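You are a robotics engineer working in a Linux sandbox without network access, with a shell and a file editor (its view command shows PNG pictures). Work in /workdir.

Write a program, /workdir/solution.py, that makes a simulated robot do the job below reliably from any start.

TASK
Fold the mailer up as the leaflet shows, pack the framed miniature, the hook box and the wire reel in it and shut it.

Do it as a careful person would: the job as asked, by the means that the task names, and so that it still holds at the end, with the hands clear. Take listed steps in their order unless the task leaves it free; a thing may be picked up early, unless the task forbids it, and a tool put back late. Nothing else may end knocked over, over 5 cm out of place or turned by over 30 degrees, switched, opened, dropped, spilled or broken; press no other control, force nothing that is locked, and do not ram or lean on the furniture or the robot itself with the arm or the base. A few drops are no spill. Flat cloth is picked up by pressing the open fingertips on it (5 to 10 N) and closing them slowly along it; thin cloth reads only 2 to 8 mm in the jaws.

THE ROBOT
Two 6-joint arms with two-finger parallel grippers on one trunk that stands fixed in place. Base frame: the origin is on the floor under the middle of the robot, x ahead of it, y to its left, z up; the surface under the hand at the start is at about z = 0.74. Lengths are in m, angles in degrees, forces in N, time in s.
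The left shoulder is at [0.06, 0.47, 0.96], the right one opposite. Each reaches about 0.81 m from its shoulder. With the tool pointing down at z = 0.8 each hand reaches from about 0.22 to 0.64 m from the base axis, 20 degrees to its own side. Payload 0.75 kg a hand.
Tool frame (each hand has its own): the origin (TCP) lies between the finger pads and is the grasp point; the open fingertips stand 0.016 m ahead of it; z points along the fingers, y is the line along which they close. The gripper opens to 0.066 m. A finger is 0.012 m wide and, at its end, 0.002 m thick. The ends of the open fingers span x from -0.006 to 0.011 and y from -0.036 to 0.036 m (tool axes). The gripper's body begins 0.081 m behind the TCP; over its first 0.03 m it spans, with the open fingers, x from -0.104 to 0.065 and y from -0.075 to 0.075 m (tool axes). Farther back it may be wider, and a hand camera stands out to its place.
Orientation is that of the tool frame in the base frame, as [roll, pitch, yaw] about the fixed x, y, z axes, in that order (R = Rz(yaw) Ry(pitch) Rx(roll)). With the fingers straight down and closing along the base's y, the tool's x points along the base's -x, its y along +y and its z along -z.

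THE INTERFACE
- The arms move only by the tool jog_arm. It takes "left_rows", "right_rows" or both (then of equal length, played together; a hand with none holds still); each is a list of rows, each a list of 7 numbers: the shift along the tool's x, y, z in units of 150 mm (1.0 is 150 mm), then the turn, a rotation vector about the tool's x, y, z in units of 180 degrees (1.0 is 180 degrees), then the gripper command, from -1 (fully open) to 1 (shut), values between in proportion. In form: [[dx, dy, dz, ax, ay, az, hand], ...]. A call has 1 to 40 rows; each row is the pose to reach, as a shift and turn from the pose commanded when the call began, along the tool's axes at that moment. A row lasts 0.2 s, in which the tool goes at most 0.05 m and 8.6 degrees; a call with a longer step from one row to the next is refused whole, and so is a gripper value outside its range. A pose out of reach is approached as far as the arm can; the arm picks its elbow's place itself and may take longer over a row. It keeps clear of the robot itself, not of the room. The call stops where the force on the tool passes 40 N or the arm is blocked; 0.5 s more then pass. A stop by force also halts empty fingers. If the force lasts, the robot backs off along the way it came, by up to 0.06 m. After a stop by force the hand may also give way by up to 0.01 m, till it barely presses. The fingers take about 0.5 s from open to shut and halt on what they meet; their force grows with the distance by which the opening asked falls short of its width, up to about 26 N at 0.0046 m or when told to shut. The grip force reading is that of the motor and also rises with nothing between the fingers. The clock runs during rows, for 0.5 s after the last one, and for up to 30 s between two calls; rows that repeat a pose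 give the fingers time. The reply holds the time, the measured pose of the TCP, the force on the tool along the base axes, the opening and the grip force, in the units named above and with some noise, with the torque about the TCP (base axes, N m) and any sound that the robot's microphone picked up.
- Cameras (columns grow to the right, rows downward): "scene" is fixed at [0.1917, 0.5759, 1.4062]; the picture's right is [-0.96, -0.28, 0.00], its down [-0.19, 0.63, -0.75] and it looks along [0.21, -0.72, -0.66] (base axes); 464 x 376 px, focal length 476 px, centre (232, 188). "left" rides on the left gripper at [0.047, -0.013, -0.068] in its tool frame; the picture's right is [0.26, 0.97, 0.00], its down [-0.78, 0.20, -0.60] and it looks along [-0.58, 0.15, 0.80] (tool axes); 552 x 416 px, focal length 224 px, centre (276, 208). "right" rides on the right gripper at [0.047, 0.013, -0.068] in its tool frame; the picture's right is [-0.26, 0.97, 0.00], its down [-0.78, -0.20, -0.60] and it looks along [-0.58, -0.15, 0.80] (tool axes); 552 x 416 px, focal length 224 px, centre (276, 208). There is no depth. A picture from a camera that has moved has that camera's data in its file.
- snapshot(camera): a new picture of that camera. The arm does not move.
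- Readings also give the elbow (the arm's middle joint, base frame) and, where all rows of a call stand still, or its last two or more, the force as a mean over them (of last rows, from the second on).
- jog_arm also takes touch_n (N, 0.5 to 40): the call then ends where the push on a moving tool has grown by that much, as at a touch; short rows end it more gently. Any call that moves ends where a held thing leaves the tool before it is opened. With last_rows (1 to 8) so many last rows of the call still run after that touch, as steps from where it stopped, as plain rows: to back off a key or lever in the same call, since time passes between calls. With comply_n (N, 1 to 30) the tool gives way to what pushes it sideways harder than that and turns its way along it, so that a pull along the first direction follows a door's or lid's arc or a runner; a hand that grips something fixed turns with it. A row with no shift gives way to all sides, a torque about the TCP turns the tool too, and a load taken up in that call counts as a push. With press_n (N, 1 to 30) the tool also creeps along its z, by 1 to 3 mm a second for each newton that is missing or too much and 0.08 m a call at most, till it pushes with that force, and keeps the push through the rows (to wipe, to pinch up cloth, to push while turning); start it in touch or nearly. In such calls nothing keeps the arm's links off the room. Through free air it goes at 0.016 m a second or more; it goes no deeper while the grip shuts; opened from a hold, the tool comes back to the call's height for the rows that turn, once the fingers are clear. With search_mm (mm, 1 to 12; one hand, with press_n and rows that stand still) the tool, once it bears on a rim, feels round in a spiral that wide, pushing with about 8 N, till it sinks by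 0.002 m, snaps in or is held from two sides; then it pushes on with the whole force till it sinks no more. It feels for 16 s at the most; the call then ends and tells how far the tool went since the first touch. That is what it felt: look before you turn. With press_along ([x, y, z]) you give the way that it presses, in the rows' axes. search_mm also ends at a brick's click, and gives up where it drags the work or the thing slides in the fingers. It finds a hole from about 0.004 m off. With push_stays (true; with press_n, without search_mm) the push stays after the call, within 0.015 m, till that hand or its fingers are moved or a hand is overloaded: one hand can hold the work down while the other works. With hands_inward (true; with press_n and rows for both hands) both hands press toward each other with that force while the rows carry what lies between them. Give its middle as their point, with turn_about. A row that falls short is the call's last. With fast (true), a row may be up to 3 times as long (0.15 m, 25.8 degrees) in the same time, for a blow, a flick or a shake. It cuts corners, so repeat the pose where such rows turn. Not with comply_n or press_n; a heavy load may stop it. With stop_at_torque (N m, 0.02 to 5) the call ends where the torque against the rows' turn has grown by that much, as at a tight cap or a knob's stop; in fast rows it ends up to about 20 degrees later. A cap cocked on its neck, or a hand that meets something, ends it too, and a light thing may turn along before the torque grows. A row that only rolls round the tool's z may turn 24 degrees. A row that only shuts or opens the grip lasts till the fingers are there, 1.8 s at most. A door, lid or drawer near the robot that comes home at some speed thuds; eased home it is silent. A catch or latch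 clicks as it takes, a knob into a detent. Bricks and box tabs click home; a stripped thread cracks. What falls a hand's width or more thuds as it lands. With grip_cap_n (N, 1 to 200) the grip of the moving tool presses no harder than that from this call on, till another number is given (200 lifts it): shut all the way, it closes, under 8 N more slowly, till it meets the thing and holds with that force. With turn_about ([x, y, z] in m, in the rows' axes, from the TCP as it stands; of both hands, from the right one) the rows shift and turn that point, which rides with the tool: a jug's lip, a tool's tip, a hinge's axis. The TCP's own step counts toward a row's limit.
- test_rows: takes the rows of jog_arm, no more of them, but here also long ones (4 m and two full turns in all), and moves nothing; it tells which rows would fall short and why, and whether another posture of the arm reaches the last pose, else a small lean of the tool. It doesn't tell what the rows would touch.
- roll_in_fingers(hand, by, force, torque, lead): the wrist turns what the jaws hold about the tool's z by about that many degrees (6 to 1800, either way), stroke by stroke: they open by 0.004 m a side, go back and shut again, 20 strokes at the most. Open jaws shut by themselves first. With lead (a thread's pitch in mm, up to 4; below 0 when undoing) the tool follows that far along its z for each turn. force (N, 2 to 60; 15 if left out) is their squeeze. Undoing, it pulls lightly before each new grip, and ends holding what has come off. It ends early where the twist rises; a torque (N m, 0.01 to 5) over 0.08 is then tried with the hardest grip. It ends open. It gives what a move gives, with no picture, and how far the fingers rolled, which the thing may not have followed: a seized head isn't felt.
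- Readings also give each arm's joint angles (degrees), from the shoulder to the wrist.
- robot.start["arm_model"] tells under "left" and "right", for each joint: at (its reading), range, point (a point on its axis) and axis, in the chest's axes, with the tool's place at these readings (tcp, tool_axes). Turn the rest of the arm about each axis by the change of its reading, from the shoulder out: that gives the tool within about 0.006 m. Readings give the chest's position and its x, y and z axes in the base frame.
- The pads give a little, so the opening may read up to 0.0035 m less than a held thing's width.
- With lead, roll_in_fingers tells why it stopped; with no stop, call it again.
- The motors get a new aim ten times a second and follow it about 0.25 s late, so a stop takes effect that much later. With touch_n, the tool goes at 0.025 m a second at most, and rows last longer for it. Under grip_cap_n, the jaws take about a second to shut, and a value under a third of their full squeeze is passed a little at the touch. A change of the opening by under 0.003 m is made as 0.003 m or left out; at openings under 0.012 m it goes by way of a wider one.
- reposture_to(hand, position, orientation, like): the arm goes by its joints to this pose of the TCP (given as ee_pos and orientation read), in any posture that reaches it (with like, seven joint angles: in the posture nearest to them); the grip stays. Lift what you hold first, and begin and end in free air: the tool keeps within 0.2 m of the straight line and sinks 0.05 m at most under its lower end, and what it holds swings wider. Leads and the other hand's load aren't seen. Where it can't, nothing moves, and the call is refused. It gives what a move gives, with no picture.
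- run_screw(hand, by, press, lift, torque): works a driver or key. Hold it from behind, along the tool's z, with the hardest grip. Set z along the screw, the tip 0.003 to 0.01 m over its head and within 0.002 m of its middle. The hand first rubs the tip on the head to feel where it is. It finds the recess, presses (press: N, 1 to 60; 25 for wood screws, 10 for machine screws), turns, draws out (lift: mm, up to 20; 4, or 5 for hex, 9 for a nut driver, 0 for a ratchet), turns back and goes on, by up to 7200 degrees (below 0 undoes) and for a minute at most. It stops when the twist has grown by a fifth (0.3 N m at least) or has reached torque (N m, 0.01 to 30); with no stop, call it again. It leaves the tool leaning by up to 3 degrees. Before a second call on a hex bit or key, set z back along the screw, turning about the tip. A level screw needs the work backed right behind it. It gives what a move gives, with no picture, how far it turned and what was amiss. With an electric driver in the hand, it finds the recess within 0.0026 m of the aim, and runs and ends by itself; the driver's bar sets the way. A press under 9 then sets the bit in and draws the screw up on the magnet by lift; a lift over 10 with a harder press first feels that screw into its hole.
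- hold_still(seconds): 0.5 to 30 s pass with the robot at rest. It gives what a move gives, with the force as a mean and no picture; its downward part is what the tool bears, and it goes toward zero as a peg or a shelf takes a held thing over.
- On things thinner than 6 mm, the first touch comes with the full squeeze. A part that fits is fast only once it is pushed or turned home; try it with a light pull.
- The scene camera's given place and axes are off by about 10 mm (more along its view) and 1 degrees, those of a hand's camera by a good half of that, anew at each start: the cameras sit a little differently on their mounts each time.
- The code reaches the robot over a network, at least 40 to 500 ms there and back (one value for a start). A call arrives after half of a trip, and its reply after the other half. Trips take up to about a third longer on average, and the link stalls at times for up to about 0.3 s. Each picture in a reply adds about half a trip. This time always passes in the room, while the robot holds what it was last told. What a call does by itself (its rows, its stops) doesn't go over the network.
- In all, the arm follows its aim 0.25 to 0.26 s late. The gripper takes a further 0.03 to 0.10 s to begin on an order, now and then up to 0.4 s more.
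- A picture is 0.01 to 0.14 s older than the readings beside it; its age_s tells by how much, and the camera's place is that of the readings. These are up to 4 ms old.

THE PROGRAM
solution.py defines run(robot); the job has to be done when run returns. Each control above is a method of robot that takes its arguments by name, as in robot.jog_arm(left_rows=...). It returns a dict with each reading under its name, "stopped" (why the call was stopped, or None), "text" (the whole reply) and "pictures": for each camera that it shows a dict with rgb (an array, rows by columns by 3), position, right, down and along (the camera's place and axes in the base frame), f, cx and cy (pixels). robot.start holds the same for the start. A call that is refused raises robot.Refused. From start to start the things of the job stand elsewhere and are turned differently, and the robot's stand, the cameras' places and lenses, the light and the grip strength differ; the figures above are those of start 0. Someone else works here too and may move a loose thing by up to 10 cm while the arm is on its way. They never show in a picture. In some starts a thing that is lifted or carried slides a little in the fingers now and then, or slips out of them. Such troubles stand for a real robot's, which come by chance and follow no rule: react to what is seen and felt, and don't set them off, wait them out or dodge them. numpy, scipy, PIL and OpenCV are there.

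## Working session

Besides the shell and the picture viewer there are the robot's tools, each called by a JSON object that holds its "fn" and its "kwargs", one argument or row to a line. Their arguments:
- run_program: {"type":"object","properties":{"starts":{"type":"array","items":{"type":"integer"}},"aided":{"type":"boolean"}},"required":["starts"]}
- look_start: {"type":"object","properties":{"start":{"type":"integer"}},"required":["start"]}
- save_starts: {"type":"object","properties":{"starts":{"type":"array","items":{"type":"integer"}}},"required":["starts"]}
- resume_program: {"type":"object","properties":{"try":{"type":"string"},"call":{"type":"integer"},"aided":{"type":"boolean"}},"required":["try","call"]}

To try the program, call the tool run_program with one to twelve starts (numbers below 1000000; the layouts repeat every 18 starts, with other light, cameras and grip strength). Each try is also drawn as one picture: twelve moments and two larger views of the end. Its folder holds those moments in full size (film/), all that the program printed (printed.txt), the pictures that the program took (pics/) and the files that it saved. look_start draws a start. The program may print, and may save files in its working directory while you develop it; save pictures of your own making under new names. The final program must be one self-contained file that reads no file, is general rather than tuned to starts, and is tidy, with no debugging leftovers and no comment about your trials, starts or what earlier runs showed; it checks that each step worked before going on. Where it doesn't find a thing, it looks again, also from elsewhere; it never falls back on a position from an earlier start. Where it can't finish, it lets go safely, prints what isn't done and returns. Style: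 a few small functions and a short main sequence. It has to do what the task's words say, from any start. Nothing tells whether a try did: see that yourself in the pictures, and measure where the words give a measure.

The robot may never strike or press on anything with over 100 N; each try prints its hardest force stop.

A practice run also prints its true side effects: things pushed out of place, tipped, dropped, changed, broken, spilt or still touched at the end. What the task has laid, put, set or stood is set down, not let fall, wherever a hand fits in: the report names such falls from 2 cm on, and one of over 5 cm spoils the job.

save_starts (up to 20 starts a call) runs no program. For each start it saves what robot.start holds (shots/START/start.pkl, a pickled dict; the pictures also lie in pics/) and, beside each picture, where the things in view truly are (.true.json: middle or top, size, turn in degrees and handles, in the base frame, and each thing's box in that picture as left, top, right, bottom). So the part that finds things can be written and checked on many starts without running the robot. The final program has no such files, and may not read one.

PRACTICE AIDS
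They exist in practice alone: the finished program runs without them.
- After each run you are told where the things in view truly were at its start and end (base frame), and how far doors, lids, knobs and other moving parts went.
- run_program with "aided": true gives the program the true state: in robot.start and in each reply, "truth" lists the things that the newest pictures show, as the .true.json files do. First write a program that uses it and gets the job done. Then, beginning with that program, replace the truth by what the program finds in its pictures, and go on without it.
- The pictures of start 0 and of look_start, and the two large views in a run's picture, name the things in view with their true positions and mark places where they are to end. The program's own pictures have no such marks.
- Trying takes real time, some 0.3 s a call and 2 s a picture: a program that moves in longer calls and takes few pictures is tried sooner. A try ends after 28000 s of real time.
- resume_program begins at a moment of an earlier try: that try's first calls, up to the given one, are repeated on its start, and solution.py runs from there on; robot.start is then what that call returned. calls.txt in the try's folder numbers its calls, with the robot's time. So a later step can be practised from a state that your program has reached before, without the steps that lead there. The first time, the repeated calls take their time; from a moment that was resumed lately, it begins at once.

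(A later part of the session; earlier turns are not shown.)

```bash
cd /workdir && cat src/p3*.py
```

```text
# ---------------------------------------------------------------- holding

def finger(p, R, gap, sign, force=(0, 0, 0)):
    """The waypoint that puts one fingertip (the one toward sign * tool y) at p."""
    return p - sign * gap / 2 * R[:, 1], R, gap, force


def press(arm, p, R, force, gap=0):
    """Come from above and press on something with the fingertips."""
    arm.travel(vec(p[0], p[1], 125), R, gap)
    arm.go((p + 12 * Z,))
    arm.go((p,), (p, R, gap, -force * Z), step=5)
    if abs(arm.lag()[2]) > 7:
        raise Trouble('the fingertips do not rest where they should')


def hold_base(arm, x=-2, y=25, lean=6, tilt=24):
    p = vec(x, y * arm.side, CARD)
    press(arm, p, arm.hand(tilt, arm.lean_to_reach(p, tilt, lean)), 17)


def pinch(arm, p, R, thickness, force=0):
    """Come along the fingers and take an upright piece of card between the pads; p is the grasp point."""
    p = p + 8 * R[:, 2]
    arm.travel(p - 70 * R[:, 2], R, thickness + 34)
    arm.go((p,), step=12)
    arm.jaws(thickness + 7)
    arm.jaws(0)
    if not thickness - 2.2 < arm.width < thickness + 3:
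        raise Trouble('no card between the fingers')
    if force:
        arm.go((p, R, 0, -force * Z))


def hold_side_wall(arm, force=10):
    pinch(arm, vec(-22, arm.side * WALL_Y, 48), arm.hand(0, 24), 9.5, force)


def check_hold(arm):
    if arm.push.any() and arm.lag()[2] < -10:
        raise Trouble(f'the {arm.name} hand has lost its hold')


def let_go(arm):
    if arm.width > 1:
        arm.draw_back(70, max(arm.gap, 34))
    elif not arm.push.any():
        arm.draw_back(70)
    elif arm.pose()[0][2] > WALL_HEIGHT / 2:  # fingertips pressed on hollow card may be caught in it
        arm.draw_back(30)
    arm.park()


# ---------------------------------------------------------------- folding

def lift_flap(arm, hinge, radius, top, creep=0):
    """Raise a flap that lies flat by pushing on its edge with the outer finger; it keeps part of the bend."""
    s = arm.side

    def at(r, angle, force=0, down=0, tilt=9):
        out, lean = vec(0, *polar(1, angle) * (s, 1)), arm.lean_to_reach(hinge + s * Y * (0.8 * radius - 33), tilt)
        return finger(hinge + r * out + lean / 12 * Z, arm.hand(tilt, lean), OPEN, s, -force * out - down * Z)

    p, R = at(radius + 7, 0)[:2]
    arm.travel(p + 100 * Z, R, OPEN)
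    arm.go((p + 8 * Z,))
    arm.go((p,), at(radius + 7, 0, 0, 5), at(radius, 0, 7, 5), step=3)
    # The fingertip keeps its hold only if it sits right down in the corner between the edge and the table.
    for force, down in ((0, 10), (9, 10), (9, 0)):
        arm.go(at(radius, 0, force, down))
    arm.go(*[at(radius - creep * a / top, a, 9) for a in np.linspace(0, top, 6)[1:]], step=3)
    arm.job.wait(3)
    arm.go(*[at(radius + 8, a) for a in (top, 0.6 * top, 0.3 * top)], at(radius + 8, 4, tilt=30), step=6)


def over_bend(arm, arc, start, top):
    """Follow an arc of waypoints to the top angle, let the crease set, and ease off."""
    arm.go(*[arc(a) for a in np.linspace(start, top, 11)], step=8)
    arm.job.wait(6)
    arm.go(*[arc(a) for a in np.linspace(top, 75, 6)[1:]], step=10)


def fold_back_ear(arm):
    s, hinge = arm.side, vec(80, arm.side * EAR_Y, 0)
    leans = [arm.lean_to_reach(hinge + vec(0, y * s, z), tilt) for y, z, tilt in ((5, 0, 32), (-50, 20, 20))]

    def arc(a):
        y, z = polar(36, a) + polar(CARD / 2, a - 90)
        R = arm.hand(np.interp(a, [45, 100], [32, 20]), np.interp(a, [15, 100], leans))
        return finger(hinge + vec(0, s * y, z + CARD / 2), R, np.interp(a, [70, 110], [OPEN, 30]), s)

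    p, R = finger(hinge + vec(0, 56 * s, 3 + leans[0] / 12), arm.hand(32, leans[0]), OPEN, s)[:2]
    if arm.job.angles[arm.name + ' back ear'] < 10:
        lift_flap(arm, hinge, 48, 40)
    else:
        arm.travel(p + 100 * Z, R, OPEN)
    arm.go((p, R), (p - 16 * s * Y,), step=5)
    over_bend(arm, arc, 15, 158)
    arm.park()


def ear_grasp(arm, back, lean, swing=0):
    """The grasp on a back ear when the back wall stands at that angle and the base is swung up about its front edge."""
    turn = rot(Y, -swing)
    x, z = polar(45, back + 38)
    R = turn @ arm.hand(0, lean)
    return vec(-BASE_X, 0, CARD / 2) + turn @ vec(2 * BASE_X + x, arm.side * EAR_Y, z), R


def steer_back_wall(arm, lean, *stages):
    """With an ear in the fingers, go through (back wall angle, swing) pairs; lean is the hand's with the wall flat."""
    ways = []
    for a, b in zip(stages, stages[1:]):
        for back, swing in np.linspace(a, b, 7)[1:]:
            p, R = ear_grasp(arm, back, lean + back, swing)
            ways.append((p + 8 * R[:, 2], R))
    arm.go(*ways, step=7)


def apart(a, b):
    """How much two spots differ for the arms' reach."""
    return np.linalg.norm(np.subtract(a, b) * (3, 1, 4))


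def better_spot(job, angles, span=255):
    """The spot nearest to WORK_SPOT to which the mailer, so bent and with that span kept free, slides without touching anything."""
    free = job.table.copy()
    for name, spot in job.things.items():
        paint(free, thing_slabs(name, spot), 0, 0)
    room = room_map(free)
    points = np.concatenate(mailer_slabs((0, 0, 0), angles), 1)[0, ::3] - TABLE * Z
    points = np.vstack([points, span * Y, -span * Y])

    def score(spot):
        path = map(placed, np.linspace(job.spot, spot, 7)[1:])
        tight = sum(max(0, 12 - room_at(room, points @ axes.T + origin).min()) for axes, origin in path)
        return -apart(spot, WORK_SPOT) - 5 * tight

    return max((climb(score, start, vec(3, 3, 1), (8, 4, 2, 1)) for start in (job.spot, vec(*WORK_SPOT))), key=lambda r: r[0])[1]


def slide_to(arm, spot):
    """Slide the mailer, which this hand holds, to another spot on the table."""
    job, (p, R) = arm.job, arm.pose(arm.goal)
    path = map(placed, np.linspace(job.spot, spot, 7)[1:])
    arm.go(*[(*arm.in_frame(axes @ p + origin, axes @ R), None, arm.push) for axes, origin in path], step=10)
    job.spot = vec(*spot)


def drag_blank(arm):
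    """Press the flat blank with both open fingertips and draw it nearer."""
    p = vec(0, 0, CARD)
    press(arm, p, arm.hand(0, arm.lean_to_reach(p, 0)), 7, OPEN)
    slide_to(arm, better_spot(arm.job, {}))
    arm.park()


def take_back_ear(arm):
    """Gives the lean that the hand would have with the back wall flat."""
    back = arm.job.angles['back']
    lean = arm.lean_to_reach(ear_grasp(arm, back, 0)[0], 0, -14)
    pinch(arm, *ear_grasp(arm, back, lean), CARD)
    return lean - back


def bend_back_wall(arm, top):
    lean = take_back_ear(arm)
    steer_back_wall(arm, lean, (arm.job.angles['back'], 0), (top, 0))
    arm.job.wait(5)
    steer_back_wall(arm, lean, (top, 0), (0.57 * top, 0))
    let_go(arm)


def start_front_wall(arm):
    """The front wall lies too near the robot to be lifted: it is held down, and the rest is swung up instead."""
    other, back = arm.job.other(arm), arm.job.angles['back']
    lean = take_back_ear(arm)
    press(other, vec(-95, 25 * other.side, CARD), other.hand(15, 3, -90 * other.side), 16)
    steer_back_wall(arm, lean, (back, 0), (back - 6, 62))
    arm.job.wait(5)
    steer_back_wall(arm, lean, (back - 6, 62), (back, 31))
    other.draw_back(110)
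    other.park()
    steer_back_wall(arm, lean, (back, 31), (back, 0))
    let_go(arm)


def fold_front_wall(arm):
    def arc(a):
        x, z = polar(50, a) + polar(CARD / 2, a - 90)
        R = arm.hand(np.interp(a, [50, 100], [0, 20]), np.interp(a, [60, 110], [14, 0]), 90 * arm.side)
        return finger(vec(-BASE_X - x, 62 * arm.side, z + CARD / 2), R, np.interp(a, [60, 110], [OPEN, 14]), -arm.side)

    start = max(8, arm.job.angles['front'] - 24)
    p, R = arc(start)[:2]
    arm.travel(p + vec(-10, 0, 90), R, OPEN)
    arm.go((p + vec(-10, 0, 3),))
    over_bend(arm, arc, start, 149)
    arm.park()


def start_side_flap(arm):
    lift_flap(arm, vec(-2, 169 * arm.side, 0), 65, 62, creep=2)
    arm.park()


def front_grasp(arm, angle):
    x, z = polar(48, angle)
    return vec(-BASE_X - x, 55 * arm.side, z + CARD / 2), rot(Y, angle - 90) @ arm.hand(18, 0, 90 * arm.side)


def steer_front_wall(arm, angle):
    p, R = front_grasp(arm, angle)
    arm.go((p + 8 * R[:, 2], R, 0, arm.push), (p + 8 * R[:, 2], R, 0, -10 * Z), step=4)
    arm.job.angles['front'] = angle


def hold_front_wall(arm):
    """Hold the wall just short of upright, so that its ears swing in clear of the base."""
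    pinch(arm, *front_grasp(arm, arm.job.angles['front']), CARD)
    steer_front_wall(arm, 83)


def fold_front_ear(arm):
    s = arm.side
    R = arm.hand(8, arm.lean_to_reach(vec(-35, 70 * s, 36), 8, 2))

    def arc(a):
        y, x = polar(34, a) + polar(12, a - 90)
        return vec(x - 58, s * (EAR_Y + y), 36), R, 0

    arm.travel(arc(-20)[0] + 85 * Z, R, 0)
    arm.go(arc(-20))
    over_bend(arm, arc, 0, 158)
    arm.park()


def raise_back_wall(arm):
    """Hold the wall just short of upright, for it would spring back, and past upright it is in the side wall's way."""
    steer_back_wall(arm, take_back_ear(arm) - 4, (arm.job.angles['back'], 0), (91, 0))
    arm.go((*arm.pose(arm.goal), None, -6 * Z))
    arm.job.angles['back'] = 86


def raise_side_wall(arm):
    s = arm.side
    lean = arm.lean_to_reach(vec(-2, 200 * s, 20), 30)

    def at(y, z, tilt, least=0):
        return finger(vec(-2, s * y, z), arm.hand(tilt, max(least, lean)), OPEN, s)

    arm.travel(*at(245, 100, 30)[:3])
    arm.go(at(243, 3, 30))
    path = [at(222, 8, 30), at(208, 27, 28), at(188, 46, 25), at(150, 68, 16, 8), at(115, 84, 8, 21), at(82, 82, 4, 24)]
    arm.go(*path, step=8)
    arm.job.wait(4)
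    arm.go(path[4], path[3], at(175, 95, 5, 20), at(180, 140, 0, 20), step=10)
    arm.park()


def crease_wall_top(arm):
    """Press the inner wall down right beside the wall top, or only the inner wall's own crease would bend."""
    R = arm.hand(5, 18, 90 * arm.side)

    def at(y, z, inward=0, down=0):
        return vec(-2, arm.side * y, z), R, 0, vec(0, -arm.side * inward, -down)

    arm.travel(*at(185, 130)[:3])
    arm.go(at(175, 55))
    arm.go(at(106, 77), at(103, 73), at(102, 68, 4, 6), at(100, 66.5, 7, 11), at(99, 66.5, 9, 17), at(99, 66.5, 10, 25), step=4)
    arm.go(at(99, 66.5, 10, 25 + np.clip(27 - arm.force[2], 0, 7)))
    arm.job.wait(6)
    arm.go(at(100, 72), at(135, 80), at(175, 75), at(185, 130), step=12)
    arm.park()


def astride(arm, y, z, down=0, rock=0):
    """A waypoint with a finger on either side of this arm's side wall."""
    return vec(-2, arm.side * y, z), rot(X, arm.side * rock) @ arm.hand(0, 24), None, -down * Z


def rock_wall(arm, z, most):
    """Pinch the double wall at that height and rock the hand inward, so that its pads shear the tabs home."""
    arm.go(astride(arm, 98, z), step=4)
    arm.jaws(4)
    arm.go(*[astride(arm, WALL_Y + a / 8, z, 9 + a / 2, a) for a in np.linspace(0, most, 5)], step=2)
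    arm.job.wait(2)
    arm.go(astride(arm, WALL_Y + 2, arm.pose()[0][2], 0, most))


def roll_wall(arm):
    """Roll the inner wall over between the jaws."""
    def outer(y, z, gap, tilt, lean=24):
        return finger(vec(-2, arm.side * y, z), arm.hand(tilt, lean), gap, arm.side)

    lean = arm.lean_to_reach(vec(-2, 170 * arm.side, 60), 20, 12)
    arm.travel(*outer(240, 110, OPEN, 20, lean)[:3])
    arm.go(outer(235, 46, OPEN, 20, lean))
    arm.go(outer(177, 54, OPEN, 20, max(lean, 16)), outer(137, 50, OPEN, 20, 23), outer(120, 50, 56, 20), outer(104, 51, 46, 20),
           outer(104, 43, 40, 14), outer(104, 32, 36, 6), outer(105, 20, 34, 0), step=6)
    for gap, y, z in ((25, 91, 21), (15, 95, 24)):
        arm.go(astride(arm, y, z), step=4)
        arm.jaws(gap)
    for z, most in ((48, 16), (53, 18), (51, 22)):
        rock_wall(arm, z, most)
        if 'click' in arm.job.heard:
            break
        arm.jaws(15)
    arm.draw_back(70, 50)
    arm.park()


def press_wall_top(arm, force=13):
    p = vec(0, arm.side * (WALL_Y - 1), WALL_HEIGHT)
    R = arm.hand(45, arm.lean_to_reach(p, 45, 10))
    arm.travel(p - 60 * R[:, 2], R, 0)
    arm.go((p + 10 * Z,))
    arm.go((p,), (p, R, 0, -force * Z), step=4)


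# ---------------------------------------------------------------- the lid

def turn_flap(arm, name, p, R, top):
    """Pinch a flap of the upright lid and turn it about its crease; p and R are the grasp as on the flat blank."""
    def at(angle, deeper=8):
        turn, shift = panel_frames(arm.job.angles | {'back': 90, name: angle})[name]
        return turn @ (p + deeper * R[:, 2]) + shift, turn @ R

    start = arm.job.angles[name]
    pinch(arm, *at(start, 0), CARD)
    arm.go(*map(at, np.linspace(start, top, 11)[1:]), step=8)
    arm.job.wait(4)
    arm.go(*map(at, np.linspace(top, 0.6 * top, 5)[1:]), step=8)
    let_go(arm)


def crease_tuck(arm):
    turn_flap(arm, 'tuck', vec(258, 72 * arm.side, 0), rot(Y, 90) @ arm.hand(68, 0, -90 * arm.side), 100)


def crease_wing(arm):
    """A mere push on the uncreased wing would turn the whole box."""
    turn_flap(arm, arm.name + ' wing', vec(175, 136 * arm.side, 0), rot(Y, 90) @ arm.hand(27, 0, 90 * arm.side), 80)


def fold_wing(arm):
    s = arm.side

    def arc(a):
        y, x = polar(36, a) + polar(np.interp(a, [0, 60], [8, 3]), a - 90)
        R = arm.hand(50, np.interp(a, [0, 60, 160], [-12, 0, 30]))
        return vec(BASE_X - x, s * (LID_Y + y), 100), R, 0

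    p, R = arc(-22)[:2]
    arm.travel(p + vec(0, 70 * s, 70), R, 0)
    arm.go((p + vec(0, 45 * s, 0),), arc(-22))
    over_bend(arm, arc, 0, 166)
    arm.draw_back(70)
    arm.park()


def on_lid(arm, lid, back=20):
    """A point on the lid's outer face, so far back from the tuck flap's crease."""
    return LID_HINGE + rot(Y, -lid) @ vec(CARD / 2, 15 * arm.side, LID_LENGTH - back)


def tip_lid(arm):
    """Push the lid over from behind, so that it rests leaning over the box."""
    R = arm.hand(18, 0, 90 * arm.side)
    arm.travel(on_lid(arm, -18) + 110 * Z, R, 0)
    arm.go((on_lid(arm, -18),))
    arm.go(*[(on_lid(arm, a),) for a in np.linspace(-10, 66, 9)], step=8)
    arm.job.wait(5)
    arm.go(*[(on_lid(arm, a),) for a in (50, 35, 20)], (on_lid(arm, 20) + 70 * Z,), step=12)
    arm.park()


def shut_lid(arm):
    """Cradle the lid's front edge between the fingers, squeeze the tuck flap in behind the front wall, and press."""
    s, start = arm.side, np.clip(arm.job.angles['lid'] + 5, 42, 56)

    def push(lid, lean, gap=OPEN, down=0):
        return finger(on_lid(arm, lid), arm.hand(12, lean, 90 * s), gap, s, -down * Z)

    def cradle(lid, tuck):
        across = on_lid(arm, lid) - on_lid(arm, lid, 0) - rot(Y, -lid) @ (rot(Y, -tuck) @ vec(CARD / 2, 0, 38) - X * CARD / 2)
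        return push(lid, np.degrees(np.arctan2(across[2], across[0])), np.linalg.norm(across))

    p, R, gap, _ = cradle(start, 45)
    arm.travel(p + 60 * Z, R, gap)
    arm.go((p,), step=8)
    arm.go(*[cradle(start, tuck) for tuck in (65, 80, 95, 110, 122)], step=3)
    arm.go(*[cradle(lid, 122 - max(0, lid - 60)) for lid in np.linspace(start, 68, 4)[1:]], step=5)
    arm.go(push(70, 35, 55), push(74, 10), push(80, -10), push(90, -14), push(92, -14, down=3), step=5)
    arm.job.wait(12)
    arm.go(push(85, -14), push(70, -14), step=4)
    arm.park()


def hold_lid(arm):
    """This also tells a lid that is right down from one that is nearly shut, which the pictures can't."""
    press(arm, on_lid(arm, 91), arm.hand(15, 15), 8)
```

```bash
cd /workdir && cat src/p4*.py
```

```text
# ---------------------------------------------------------------- packing

FINGER_CORNERS = np.array([[x, y, 0] for x in (-10, 10) for y in (-40, 40)])
HAND_CORNERS = np.array([[65, 0, -82], [0, 76, -85], [0, -76, -85], *[[-104, y, z] for y in (-22, 22) for z in (-112, -152)]])


def carry_path(arm, name, turn):
    """Poses from the grasp on a thing, turned so from its place in the box, round the lid to that place."""
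    thing, start, s = THINGS[name], arm.in_frame(placed(arm.job.things[name])[1])[0], arm.side
    (x, y), beside = thing.place, min(320, 235 + abs(turn))
    stops = np.array([(*start[:2], 8, turn), (*start[:2], 44, turn), (start[0], s * max(abs(start[1]), beside), 44, turn),
                      (20, s * beside, 44, 0), (x - 16, s * 235, 44, 0), (x - 16, s * 200, 92, 0), (x - 16, y, 92, 0),
                      (x - 6, y, 80, 0), (x - 4, y, 26, 0), (x, y, CARD + 8, 0)])
    steps = [*stops[:2], *np.linspace(*stops[2:4], 2 + int(abs(turn) / 10)), *stops[4:]]
    return [(step[:3], rot(Z, step[3]) @ arm.hand(0, thing.lean, 180)) for step in steps]


def lane(arm):
    """A place beside the box where the hand has room to turn."""
    return vec(10, 345 * arm.side, 130)


def room_among_things(job, name, points):
    """How far points of the mailer's frame lie from the other things on the table."""
    axes, origin = placed(job.spot)
    outlines = [thing_slabs(other, spot)[0][0, :, :2].astype('f4') for other, spot in job.things.items() if other != name]
    return min((-cv2.pointPolygonTest(outline, point[:2], True) for outline in outlines for point in points @ axes.T + origin),
               default=99)


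def ease(arm, name, turn):
    """The least margin of the joints, and of the hand from the other things, the leaflet, the mailer and the robot's stand."""
    path = carry_path(arm, name, turn)
    (axes, origin), (p, R) = placed(arm.job.spot), path[0]
    beside_fingers = room_among_things(arm.job, name, p + FINGER_CORNERS @ R.T)
    path = [(q, R) for q in np.linspace(lane(arm), p + 80 * Z, 5)] + path
    joints = np.array([arm.joints(p, R) for p, R in path])
    if abs(np.diff(joints, axis=0)).max() > 2:
        return -99
    corners = np.vstack([p + HAND_CORNERS @ R.T for p, R in path[:-5]])
    in_base = corners @ axes.T + origin
    margins = [room_at(arm.job.room, in_base), np.max(in_base[:, ::2] - (170, 845), 1),
               np.max(abs(corners) - (56, 105, 66), 1), np.max(abs(corners - 58 * X) - (8, 148, 230), 1)]
    return min(beside_fingers, np.min(margins) / 3, *map(joint_room, joints))


def grasp_turns(job, name):
    """The turns from its place in the box at which the hand can take the thing."""
    if len(THINGS[name].outline) > 4:
        return np.arange(-360, 360, 20)
    return (job.things[name][2] - job.spot[2]) % 180 + np.arange(-360, 181, 180)


def best_turn(arm, name):
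    """The turn with the easiest path, or None where the thing lies out of reach."""
    margins = {turn: ease(arm, name, turn) for turn in grasp_turns(arm.job, name)}
    turn = max(margins, key=lambda turn: min(margins[turn], 10) - abs(turn) / 100)
    return turn if margins[turn] > 2 else None


def search_table(job, name):
    """Look over both sides of the table, beginning where the thing was last seen; tells whether it lies there."""
    for arm in job.arms if job.things.pop(name, Y)[1] > 0 else job.arms[::-1]:
        arm.park()
        spots = (spot_thing(view, name) for view in chain([snap(arm)], overview(arm)))
        spot = next((spot for spot in spots if spot is not None), None)
        arm.park()
        if spot is not None:
            job.things[name] = spot
            return True
    return False


def things_in_box(arm):
    look(arm)
    views = []
    for y in (60, -20):
        arm.travel(vec(-25, y * arm.side, 140), arm.hand(0, 20), OPEN)
        views.append(snap(arm))
    arm.park()
    return {name for name in THINGS for view in views if seen_in_box(view, name)}


def search_thing(job, name):
    if not search_table(job, name):
        if not any(name in things_in_box(arm) for arm in job.arms):
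            raise Trouble(f'the {name} is not in sight')
        job.packed.add(name)


def hover(arm, name, p, R):
    """Go to a pose above the thing and look at it once more; tells whether it still lies as it did."""
    job, before = arm.job, arm.job.things[name]
    arm.travel(lane(arm), R, OPEN)
    for share in 1, 0.7:
        arm.go((share * p + (1 - share) * lane(arm), R))
        view = snap(arm)
        seen = {other: spot for other in job.things if (spot := spot_thing(view, other)) is not None}
        job.things |= seen
        if name in seen:
            arm.go((p, R))
            return np.linalg.norm((seen[name] - before)[:2]) < 15
    search_thing(job, name)
    return False


def drag_way(arm, name):
    """The shift that brings the thing nearest to a place beside the box, and keeps it clear of the other things."""
    axes, origin = placed(arm.job.spot)
    points = (thing_slabs(name, arm.job.things[name])[0][0] - origin) @ axes

    def cost(shift):
        rooms = [room_among_things(arm.job, name, points + share * shift) for share in (0.2, 0.4, 0.6, 0.8, 1)]
        crowding = 20 * max(0, 4 - min(rooms)) + 5 * max(0, 25 - rooms[-1])
        return np.linalg.norm(points.mean(0) + shift - vec(60, 330 * arm.side, 0)) + crowding

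    return min((vec(*polar(length, way), 0) for length in (35, 75) for way in range(0, 360, 15)), key=cost)


def drag_thing(arm, name):
    """Press on the thing and draw it to where it is easier to take."""
    def top():
        return arm.in_frame(placed(arm.job.things[name])[1])[0] + THINGS[name].height * Z

    p = top()
    away = p - arm.in_frame(vec(60, 470 * arm.side, 0))[0]
    turn = rot(Z, np.degrees(np.arctan2(away[1], away[0])))
    R = next((turn @ arm.hand(0, k) for k in range(10, 45, 5) if arm.joints(p, turn @ arm.hand(0, k))[1] < np.radians(60)),
             turn @ arm.hand(0, 45))
    if hover(arm, name, p - 85 * R[:, 2], R):
        p = top()
        arm.go((p + 12 * Z, R, 16))
        arm.go((p,), (p, R, None, -5 * Z), step=5)
        to = p + drag_way(arm, name)
        arm.go((to, R, None, -5 * Z), (to,), (to + 70 * Z, R, OPEN), step=10)
        arm.job.things[name][:2] += (placed(arm.job.spot)[0] @ (to - p))[:2]


def holds(arm, name):
    return abs(arm.width + 1 - THINGS[name].width) < 5


def carry(arm, name, path):
    """Take the thing along the path into the box; if that fails with it in the hand, put it back."""
    arm.go((path[0][0] + 22 * Z, path[0][1]))
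    arm.go(path[0], step=6)
    if arm.lag()[2] > 4:
        raise Trouble(f'the fingers came down on the {name}')
    arm.jaws(THINGS[name].width + 3)
    arm.jaws(0)
    done = 1
    try:
        for end, step in ((2, 10), (len(path) - 5, 20), (len(path) - 3, 20), (len(path) - 1, 10), (len(path), 5)):
            if not holds(arm, name):
                raise Trouble(f'the {name} is not in the fingers')
            arm.go(*path[done:end], step=step)
            done = end
        if not holds(arm, name) or arm.lag()[2] > 9:
            raise Trouble(f'the {name} did not go down into the box')
    except Trouble:
        if holds(arm, name):
            arm.go(*path[:done][::-1], step=15)
            arm.jaws(OPEN)
        raise
    arm.jaws(min(OPEN, THINGS[name].width + 6))
    arm.go(*path[-2:-5:-1], step=12)
    arm.go(path[-5])


def withdraw(arm):
    p, R = arm.pose(arm.goal)
    arm.go((vec(p[0], p[1], max(p[2], 100)), R), (lane(arm),))
    arm.park()


def fetch(arm, name):
    """Put the thing into the box, or else bring that nearer: draw it within reach, or see where it has gone."""
    job, turn = arm.job, best_turn(arm, name)
    if turn is None:
        return drag_thing(arm, name)
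    p, R = carry_path(arm, name, turn)[0]
    if hover(arm, name, p + 80 * Z, R):
        turns = grasp_turns(job, name)
        carry(arm, name, carry_path(arm, name, turns[abs(turns - turn).argmin()]))
        job.packed.add(name)
        del job.things[name]


def pack(job, name):
    for _ in range(8):
        if name not in job.things and name not in job.packed:
            search_thing(job, name)
        if name in job.packed:
            return
        arm = job.left if job.left.in_frame(placed(job.things[name])[1])[0][1] > 0 else job.right
        look(arm)
        if centre_box(job):
            continue
        try:
            fetch(arm, name)
            withdraw(arm)
        except Trouble as trouble:
            print(trouble)
            arm.draw_back(70, OPEN)
            withdraw(arm)
            job.packed.discard(name)
            search_thing(job, name)
    raise Trouble(f'the {name} cannot be picked up')


# ---------------------------------------------------------------- the steps

def survey(job):
    """Calibrate both arms on the flat blank, and find the things and the free table."""
    start_views = [View(arm, job.robot.start['pictures'][arm.name]) for arm in job.arms]
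    views, tips, fits = list(overview(job.right)), {}, []
    job.spot = search_mailer(start_views + views, vec(*WORK_SPOT), {})
    for arm in job.arms:
        own = []
        for p, R in calibration_poses(arm):
            arm.travel(p, R, OPEN)
            own.append(snap(arm))
        tips[arm] = find_fingertips(own)
        values, support = calibrate(own, {arm: tips[arm]}, align(arm, own[::2], job.spot), (20, 12, 8, 5, 3))
        if support < 90 * len(own):
            raise Trouble('the flat blank is not seen well enough')
        job.spot = values[:3]
        fits.append(values)
        views += own + (list(overview(arm)) if arm is job.left else [])
    job.spot = calibrate(views, tips, np.r_[(fits[0][:3] + fits[1][:3]) / 2, fits[0][3:], fits[1][3:]], (8, 5, 3, 3))[0][:3]
    job.table = map_table(views, job.spot)
    job.room = room_map(without_things(job.table))
    for name in THINGS:
        spots = [spot for spot in (spot_thing(view, name) for view in views) if spot is not None]
        if spots:
            job.things[name] = min(spots, key=lambda spot: np.linalg.norm((spots - spot)[:, :2], axis=1).sum())
    for arm in job.arms[::-1]:
        arm.park()


def panel(arm, name):
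    return name if name in PANELS else f'{arm.name} {name}'


def expect(arm, angles):
    """Tell the next look which bends may have come about; paired panels are those on this arm's side."""
    arm.job.expected |= {panel(arm, name): angle for name, angle in angles.items()}


def bend(arm, action, least, expected):
    """Do the action, and again if need be, till the first of the expected panels is seen bent by at least that angle."""
    job, name = arm.job, panel(arm, next(iter(expected)))
    for tries in range(4):
        if tries or job.angles[name] < least:
            look(arm)
        if job.angles[name] >= least:
            return
        if tries < 3:
            check_hold(job.other(arm))
            expect(arm, expected)
            try:
                action(arm)
            except Trouble as trouble:
                print(trouble)
                let_go(arm)
    raise Trouble(f'the {name} panel is not bent far enough')


@contextmanager
def held(arm, hold, *where):
    """This hand holds the mailer while the other one works."""
    look(arm)
    hold(arm, *where)
    yield arm.job.other(arm)
    let_go(arm)


def bring_within_reach(job):
    if any(arm.lean_to_reach(vec(80, 105 * arm.side, 0), 15) > 22 for arm in job.arms):
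        arm = min(job.arms, key=lambda arm: arm.joints(CARD * Z, arm.hand())[1])
        look(arm)
        drag_blank(arm)
        job.other(arm).park()


def fold_back_ears(job):
    for holder in job.right, job.left:
        with held(holder, hold_base) as arm:
            bend(arm, fold_back_ear, 75, {'back ear': 92})


def start_walls(job):
    """With the lid off the table, there is room to slide the mailer to where both arms reach all of it."""
    left, right = job.arms
    if job.angles['back'] < 24:
        with held(left, hold_base, 0, 45):
            bend(right, lambda arm: bend_back_wall(arm, 72), 24, {'back': 34})
    if job.angles['front'] < 16:
        take_back_ear(right)
        slide_to(right, better_spot(job, job.angles))
        let_go(right)
        look(left)
        bend(right, start_front_wall, 16, {'front': 30})
    with held(left, hold_base, -22, 45, 22):
        bend(right, lambda arm: bend_back_wall(arm, 93), 42, {'back': 50})


def raise_front_wall(job):
    with held(job.left, hold_base, 28, 28, 8, 18) as arm:
        bend(arm, fold_front_wall, 76, {'front': 86, 'left front ear': -3, 'right front ear': -3})
        job.angles['front'] = min(job.angles['front'], 86)  # seen edge-on, the wall may seem to lean inward
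        bend(arm, start_side_flap, 11, {'inner wall': 22, 'wall top': 3})
    with held(job.right, hold_base, 0, 25) as arm:
        bend(arm, start_side_flap, 11, {'inner wall': 22, 'wall top': 3})


def fold_front_ears(job):
    for holder in job.arms:
        with held(holder, hold_front_wall) as arm:
            bend(arm, fold_front_ear, 75, {'front ear': 92})
            if arm is job.left:
                steer_front_wall(holder, 94)
                job.angles['front'] = 86


def roll_side_wall(arm):
    """The tabs click as they take. A wall that stands without that is pressed: it then takes, or springs back."""
    job, loose = arm.job, {'outer wall': 51, 'wall top': 45, 'inner wall': 40}
    bend(arm, raise_side_wall, 30, {'outer wall': 44, 'wall top': 6, 'inner wall': 38})
    if arm.name not in job.creased:
        expect(arm, loose)
        crease_wall_top(arm)
        job.creased.add(arm.name)
    job.heard = ''
    for force in 14, 19, 24, None:
        bend(arm, roll_wall, 78, {'outer wall': 90, 'wall top': 80, 'inner wall': 99})
        if 'click' in job.heard or not force:
            return
        expect(arm, loose)
        press_wall_top(arm, force)
        job.wait(3)
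        let_go(arm)
        look(arm)


def roll_side_walls(job):
    for holder, hold in (job.right, raise_back_wall), (job.left, hold_side_wall):
        if job.angles[job.other(holder).name + ' outer wall'] < 78:
            expect(holder, {'back': 46} if hold is raise_back_wall else {})
            with held(holder, hold) as arm:
                roll_side_wall(arm)


def centre_box(job):
    """Slide the box to a better spot if there is one; tells whether it did."""
    spot = better_spot(job, job.angles, 165)
    if apart(spot, job.spot) < 45:
        return False
    arm = job.left if job.spot[1] + spot[1] > 0 else job.right
    look(arm)
    hold_side_wall(arm, 1)
    slide_to(arm, spot)
    let_go(arm)
    return True


def pack_things(job):
    for name in THINGS:
        pack(job, name)
    for name in THINGS.keys() - things_in_box(job.left):
        if search_table(job, name):
            job.packed.remove(name)
            raise Trouble(f'the {name} lies outside the box')
    job.table = without_things(job.table)


def fold_lid_flaps(job):
    centre_box(job)
    for holder in job.arms:
        with held(holder, hold_side_wall) as arm:
            bend(arm, crease_tuck, 40, {'tuck': 58, 'lid': 2})
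            bend(arm, crease_wing, 28, {'wing': 44, 'lid': 2})
            bend(arm, fold_wing, 78, {'wing': 100, 'lid': -3})
    centre_box(job)


def close_lid(job):
    with held(job.left, press_wall_top) as arm:
        bend(arm, tip_lid, 25, {'lid': 35})
        bend(arm, shut_lid, 79, {'lid': 90, 'tuck': 90})
        hold_lid(arm)
    let_go(arm)


STEPS = {'look the table over': survey,
         'bring the blank within reach': bring_within_reach,
         'fold the back ears': fold_back_ears,
         'start the front and back walls': start_walls,
         'raise the front wall': raise_front_wall,
         'fold the front ears': fold_front_ears,
         'roll the side walls over': roll_side_walls,
         'slide the box within reach': centre_box,
         'pack the things': pack_things,
         'fold the lid wings and the tuck flap': fold_lid_flaps,
         'shut the lid': close_lid}


def hands_off(job):
    for arm in job.arms:
        for move in let_go, Arm.park:
            try:
                move(arm)
                break
            except Trouble as trouble:
                print(trouble)


def attempt(job, step):
    """Try a step up to three times; tells whether it worked."""
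    for _ in range(3):
        try:
            step(job)
            return True
        except Exception as trouble:
            print(trouble)
            hands_off(job)
    return False


def run(robot):
    job, to_do = Job(robot), list(STEPS)
    while to_do and attempt(job, STEPS[to_do[0]]):
        to_do.pop(0)
    print('Not done: ' + ', '.join(to_do) if to_do else 'The mailer is folded, packed and shut.')
```

```bash
cd /workdir && cat src/dev.py && cat v/o1.py && cat v/h1.py && W=200 ./lg.sh 075_start162 10 | head -80
```

```text
# ================================================================ development harness
import pickle, sys, time, traceback, base64
np.set_printoptions(precision=1, suppress=True, linewidth=200)
def short(n):
    if not n.startswith('mailer '): return None
    n = n[7:].replace('lid wing', 'wing')
    return {'front wall': 'front', 'back wall': 'back', 'tuck flap': 'tuck'}.get(n, n)
def tiny(n): return n if ' ' not in n else n[0].upper() + {'outer wall': 'o', 'wall top': 't', 'inner wall': 'i', 'front ear': 'fe', 'back ear': 'be', 'wing': 'w'}[n.split(' ', 1)[1]]
def ints(v): return ','.join(str(int(round(x))) for x in v)
class Spy:
    def __init__(s, robot):
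        s.r, s.start, s.Refused = robot, robot.start, robot.Refused
        s.n, s.job, s.angles, s.told, s.spots, s.toldspots, s.shots, s.clock = 0, None, {}, {}, {}, {}, [], robot.start['clock']
        open('log.txt', 'w'); s.log = open('log.txt', 'a', buffering=1); s.note(robot.start)
    def note(s, r):
        s.clock = r.get('clock', s.clock)
        for t in r.get('truth', []):
            if 'now' in t: s.angles[short(t['name'])] = t['now']
            elif not short(t['name']): s.spots[t['name']] = vec(t['centre'][0] * 1000, t['centre'][1] * 1000, t['yaw'] + 90 * (t['name'] == 'mailer'), t['centre'][2] * 1000 - TABLE, t.get('tilt', 0))
    def changes(s):
        o = []
        for n, a in s.angles.items():
            if abs(a - s.told.get(n, 0)) > 1.5: o.append(f'{tiny(n)}={a:.0f}'); s.told[n] = a
        for n, p in s.spots.items():
            if abs(p - s.toldspots.get(n, 0 * p)).max() > 1.5:
                s.toldspots[n] = p
                if s.job: axes, origin = placed(s.job.spot); p = np.r_[(axes.T @ (vec(p[0], p[1], 0) - origin))[:2], p[2] - s.job.spot[2], p[3:]]
                o.append(f'{n[0].upper()}[{ints(p)}]')
        return ' '.join(o)
    def __getattr__(s, name):
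        def call(**kw):
            f, who = sys._getframe(1), []
            while f:
                if f.f_code.co_name not in ('call', 'play', 'run', '<genexpr>', '<listcomp>', '<lambda>', 'stage') and f.f_globals is globals(): who.append(f.f_code.co_name)
                f = f.f_back
            who = '/'.join(who[:3][::-1])
            try: r = getattr(s.r, name)(**kw)
            except s.Refused as e:
                s.n += 1; s.log.write(f'{s.n} {who} REFUSED {e}\n'); raise
            s.n += 1; s.note(r); o = ''
            if name == 'snapshot':
                c = kw['camera']
                s.shots.append(dict(n=s.n, cam=c, who=who, pic={k: v for k, v in r['pictures'][c].items() if k != 'rgb'}, angles=dict(s.angles), spots=dict(s.spots), seen=[t['name'] for t in r.get('truth', [])],
                                    belief=(s.job.spot.copy(), dict(s.job.angles), dict(s.job.things)), expected=dict(s.job.expected)))
                pickle.dump(s.shots, open('shots.pkl', 'wb'))
            elif s.job:
                for a in s.job.arms:
                    if a.name + '_rows' in kw or (name == 'hold_still' and kw['seconds'] > 0.6 and a.gap < 60):
                        a.read(r); o += f' {a.name[0].upper()}[{ints(a.pose()[0])}] e[{ints(a.lag())}] F[{ints(placed(s.job.spot)[0].T @ a.force)}] w{a.width:.0f}'
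                        if joint_room(a.q) < 2: o += f' Q[{ints(np.degrees(a.q))}]'
                o += ''.join(' !' + l[:150] for l in r['text'].split('\n') if l.strip() and not l.startswith(('stops so far', 'clock', 'left_', 'right_', 'chest', 'left joints', 'right joints')))
            c = s.changes()
            if not (name == 'hold_still' and not o and not c): s.log.write(f'{s.n} t{s.clock:.0f} {who}{o} {c}\n')
            return r
        return call
def say(job, *a):
    t = ' '.join(map(str, a)); job.robot.log.write('# ' + t + '\n')


# ---- truth-checked looks, stage saves
USE_TRUTH, RESUME, LAST = False, None, 99
def believed(job, spot):
    """a true spot in the frame that the calibration settled on"""
    (A, a), (B, b) = placed(job.frames[0]), placed(job.frames[1])
    return vec(*(B @ A.T @ (placed(spot)[1] - a) + b)[:2], spot[2] + job.frames[1][2] - job.frames[0][2])
real_look = look
def look(arm):
    job, spy = arm.job, arm.job.robot
    expected, before = dict(job.expected), dict(job.angles)
    spy.context = dict(expected=expected)
    if type(spy.r).__name__ == 'Fake':
        job.angles |= job.expected; job.expected = {}; return
    try: real_look(arm)
    except Trouble:
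        if not USE_TRUTH: raise
        say(job, 'LOOK FAILED'); job.expected = {}
    if 'mailer' not in spy.spots: return
    true, seen = believed(job, spy.spots['mailer']), [short(n) for n in spy.shots[-1]['seen']]
    e = job.spot - true; bad = {n: (job.angles[n], spy.angles[n]) for n in seen if n in spy.angles and abs(job.angles[n] - spy.angles[n]) > 5}
    wrong = np.linalg.norm(e[:2]) > 3 or abs(e[2]) > 1.5
    say(job, 'look err', e, *[f'{tiny(n)} {a:.0f}/{b:.0f}' for n, (a, b) in bad.items()], 'WRONG' * int(wrong))
    if USE_TRUTH:
        if wrong: job.spot = true
        for n in seen:
            if n in spy.angles and (n in expected or job.angles[n] or abs(spy.angles[n]) > 3): job.angles[n] = spy.angles[n]
        for n in expected:
            if n not in seen: job.angles[n] = expected[n]
real_in_box = things_in_box
def things_in_box(arm):
    found = real_in_box(arm); say(arm.job, 'in box', sorted(found)); return found
real_tipped = lies_on_lid
def lies_on_lid(view):
    r = real_tipped(view)
    if r: print('TIPPED')
    return r
def save(job, k):
    spy = job.robot; job.robot = None
    pickle.dump((spy.n, k, pickle.dumps(job.__dict__ | dict(arms=None, left=job.left.__dict__ | dict(job=None), right=job.right.__dict__ | dict(job=None))), spy.angles, spy.spots), open(f'stage{k}.pkl', 'wb')); job.robot = spy
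def run(robot):
    spy = Spy(robot); first = 0
    pickle.dump(robot.start, open('start.pkl', 'wb'))
    if RESUME:
        n, first, state, spy.angles, spy.spots = pickle.loads(RESUME); state = pickle.loads(state); spy.n = n; spy.note(robot.start)
        job = Job.__new__(Job); job.__dict__.update(state); job.robot = spy
        for h in 'left', 'right':
            arm = Arm.__new__(Arm); arm.__dict__.update(state[h]); arm.job = job; arm.__dict__.setdefault('sure', True); setattr(job, h, arm)
        job.arms = job.left, job.right
        if not hasattr(job, 'creased'): job.creased = set()
        if not hasattr(job, 'room'): job.room = room_map(without_things(job.table))
    else: job = Job(spy)
    spy.job = job
    for k, (name, step) in list(enumerate(STEPS.items()))[first:LAST + 1]:
        if k: save(job, k)
        say(job, '=====', k, name); t = time.process_time()
        for i in range(TRIES):
            try: step(job); break
            except Trouble as e:
                print(k, 'TROUBLE', e); hands_off(job)
        else: break
        if k == 0 and 'mailer' in spy.spots: job.frames = spy.spots['mailer'].copy(), job.spot.copy()
        say(job, 'state', *[f'{tiny(n)}={a:.0f}' for n, a in spy.angles.items() if abs(a) > 1], 'spot', job.spot, f'cpu {time.process_time() - t:.0f}')
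    save(job, 99)
TRIES = 3
_print = print
def print(*a):
    _print(*a); open('log.txt', 'a').write('# PRINT ' + ' '.join(map(str, a)) + '\n')
TRIES=1
def left_only(job):
    expect(job.right, {'back': 46})
    with held(job.right, raise_back_wall) as arm:
        loose = {'outer wall': 51, 'wall top': 45, 'inner wall': 40}
        bend(arm, raise_side_wall, 30, {'outer wall': 44, 'wall top': 6, 'inner wall': 38})
        expect(arm, loose); crease_wall_top(arm); look(arm); job.heard=''
        roll_wall(arm)
STEPS['roll the side walls over']=left_only
src=open('/workdir/clr2.py').read().split("if __name__")[0]; exec(src)
job,T0=shot(0) if glob.glob('/workdir/shots/0') else shot(int(glob.glob('/workdir/shots/*')[0].split('/')[-1]))
L=job.left
T=[t for t in pickle.load(open('/tmp/fk/trace0.pkl','rb')) if t[0]==-1 and any(k in t[3] for k in ('tip_lid','shut_lid','hold_lid'))]
job.spot=vec(*T[0][4]); print(job.spot,len(T))
others=[np.vstack(list(cloud(-1,t[1],t[2],t[4]).values())) for t in T[::5]]
tree=cKDTree(np.vstack(others))
base={k:90 for k in PANELS}|{'base':0,'left wall top':80,'right wall top':80,'left inner wall':99,'right inner wall':99,'left wing':95,'right wing':95}
states=[base|{'lid':a,'tuck':t} for a,t in ((0,56),(10,56),(20,56),(30,56),(42,56),(55,56),(66,56),(45,110),(68,105),(91,88))]
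def test(name,p,Rf,gap):
    keep=job.spot; rooms=[]
    for sp in ((365,-15,0),(350,-15,0),(385,-15,0),(370,-65,0),(370,10,0),(365,-15,10),(365,-15,-10)):
        job.spot=vec(*sp); rooms.append(joint_room(L.joints(p,Rf)))
    job.spot=keep; q=L.joints(p,Rf); H=cloud(1,q,gap,job.spot); best={}
    for st in states:
        F=panel_frames(st)
        for n,P in H.items():
            for m in ('lid','tuck','left wing'): best[n]=min(best.get(n,99),pdist(P,m,F).min())
    e=Rf[:,0]
    print(name,'room',np.round(rooms),'q',np.degrees(q).round(),'| lid:',{k:round(v) for k,v in best.items() if v<20},'| other %.0f'%min(tree.query(P[::2])[0].min() for P in H.values()),'| edge',(e*10).round(1), 'dz fingers %.1f'%(gap*Rf[2,1]))
test('now',vec(0,98.7,66),L.hand(45,10),0)
for t in 30,36,42: test(f'cam in {t}',vec(0,103.5,66),L.hand(t,0,-90),66)
for t in 36,45: test(f'cam out {t}',vec(0,103.5,66),L.hand(t,0,90),66)
for yaw,t,sp in ((45,45,0),(45,45,-15),(45,45,15),(60,45,0),(60,50,15),(60,50,-15),(35,45,-20),(35,45,20),(50,55,-15),(50,55,15)): test(f'yaw {yaw} {t} {sp}',vec(0,102,66),rot(Z,yaw)@L.hand(t,0,sp),0)
# ===== 10 shut the lid
712 more_views/snap 
# look err [ 0.8 -0.5 -0.2] Lw 88/97 
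713 press_wall_top/travel L[-11,143,104] e[-3,2,-4] F[-2,1,2] w0 
714 press_wall_top/go L[0,98,75] e[0,0,-1] F[-3,2,2] w0 
715 press_wall_top/go L[0,97,67] e[0,-1,1] F[3,-3,15] w0 Lt=85 Li=94
717 more_views/snap 
# look err [ 0.4 -0.5  0.1] Lt 80/85 Li 99/94 Lw 88/97 tuck 66/56 
719 tip_lid/go R[80,-13,144] e[-2,2,-1] F[1,1,2] w0 
720 tip_lid/go R[-18,-15,103] e[5,0,2] F[1,0,4] w0 Lt=87 Li=92 lid=61 back=91 M[2,-1,-1,1,0] F[6,31,179,11,0] H[32,-36,-91,11,0] W[-16,-40,94,11,0]
721 tip_lid/wait L[0,97,67] e[-1,-1,1] F[1,-2,14] w0 R[-18,-15,101] e[4,0,0] F[1,0,3] w0 
722 tip_lid/go R[28,-15,214] e[1,0,-1] F[0,0,-3] w0 lid=36
723 park/go R[29,-14,215] e[2,1,0] F[2,3,-1] w0 Lt=88
726 more_views/snap 
727 more_views/travel R[0,-230,174] e[0,0,-1] F[-2,-1,0] w66 Li=90
728 snap/wait Lt=90
729 more_views/snap 
735 more_views/snap 
# look err [0.  0.3 0. ] Lt 80/91 Lw 88/97 Li 99/89 tuck 62/56 
739 more_views/snap 
# look err [ 0.1 -0.6  0.2] Lt 80/91 Lw 88/97 Li 99/89 tuck 62/56 
740 shut_lid/travel R[-28,-16,198] e[0,-1,0] F[-5,-7,-1] w55 Lt=92 Li=89
741 shut_lid/go R[-27,-14,138] e[1,1,0] F[2,2,3] w55 lid=40
742 shut_lid/go R[-23,-12,117] e[-8,3,0] F[-3,0,5] w35 lid=49 back=89 tuck=106 F[8,32,-180,11,0]
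743 shut_lid/go R[-38,-12,84] e[-5,4,2] F[-2,1,4] w39 lid=68 tuck=103
744 shut_lid/go R[-61,-16,70] e[2,-1,-1] F[0,1,7] w66 Lt=94 Li=86 lid=91 tuck=88
745 shut_lid/wait L[0,98,66] e[-1,0,0] F[1,-1,14] w0 
746 shut_lid/go R[-56,-16,103] e[1,-1,-1] F[0,-1,-3] w66 
747 park/go R[-56,-16,130] e[1,-1,0] F[0,0,-3] w66 back=91
750 more_views/snap 
753 more_views/snap 
758 more_views/snap 
# look err [0.2 0.1 0.6] Lt 80/95 Lw 88/97 Li 99/86 lid 85/92 
762 press/go R[-30,-15,75] e[0,0,-2] F[0,1,2] w0 
763 press/go R[-31,-16,62] e[-1,-1,-3] F[2,4,10] w0 
765 draw_back/go L[-18,108,78] e[-16,-10,-9] F[2,-13,-11] w0 M[-4,15,6,8,3] F[-4,47,-174,19,3] H[30,-17,-84,16,3] W[-17,-27,101,15,3]
766 park/go L[-17,113,113] e[-16,-6,-17] F[1,-10,-18] w0 M[-3,34,8,26,14] F[-4,63,-172,43,14] H[32,2,-82,28,14] W[-14,-9,103,26,14]
767 park/travel L[-58,199,174] e[-3,-1,-1] F[3,-3,-2] w66 M[-34,183,23,54,31] F[-30,174,-158,59,31] H[15,140,-68,30,31] W[-28,116,121,27,31]
769 draw_back/go R[-31,-13,65] e[0,2,0] F[-1,0,-2] w0 Rw=89
# state Rt=84 Ro=90 Ri=96 Rfe=90 Lfe=90 Rbe=90 Lo=90 Lt=92 Li=87 front=89 Lbe=90 Rw=89 lid=91 back=91 tuck=88 Lw=96 spot [371.   -9.9   0.2] cpu 2
```

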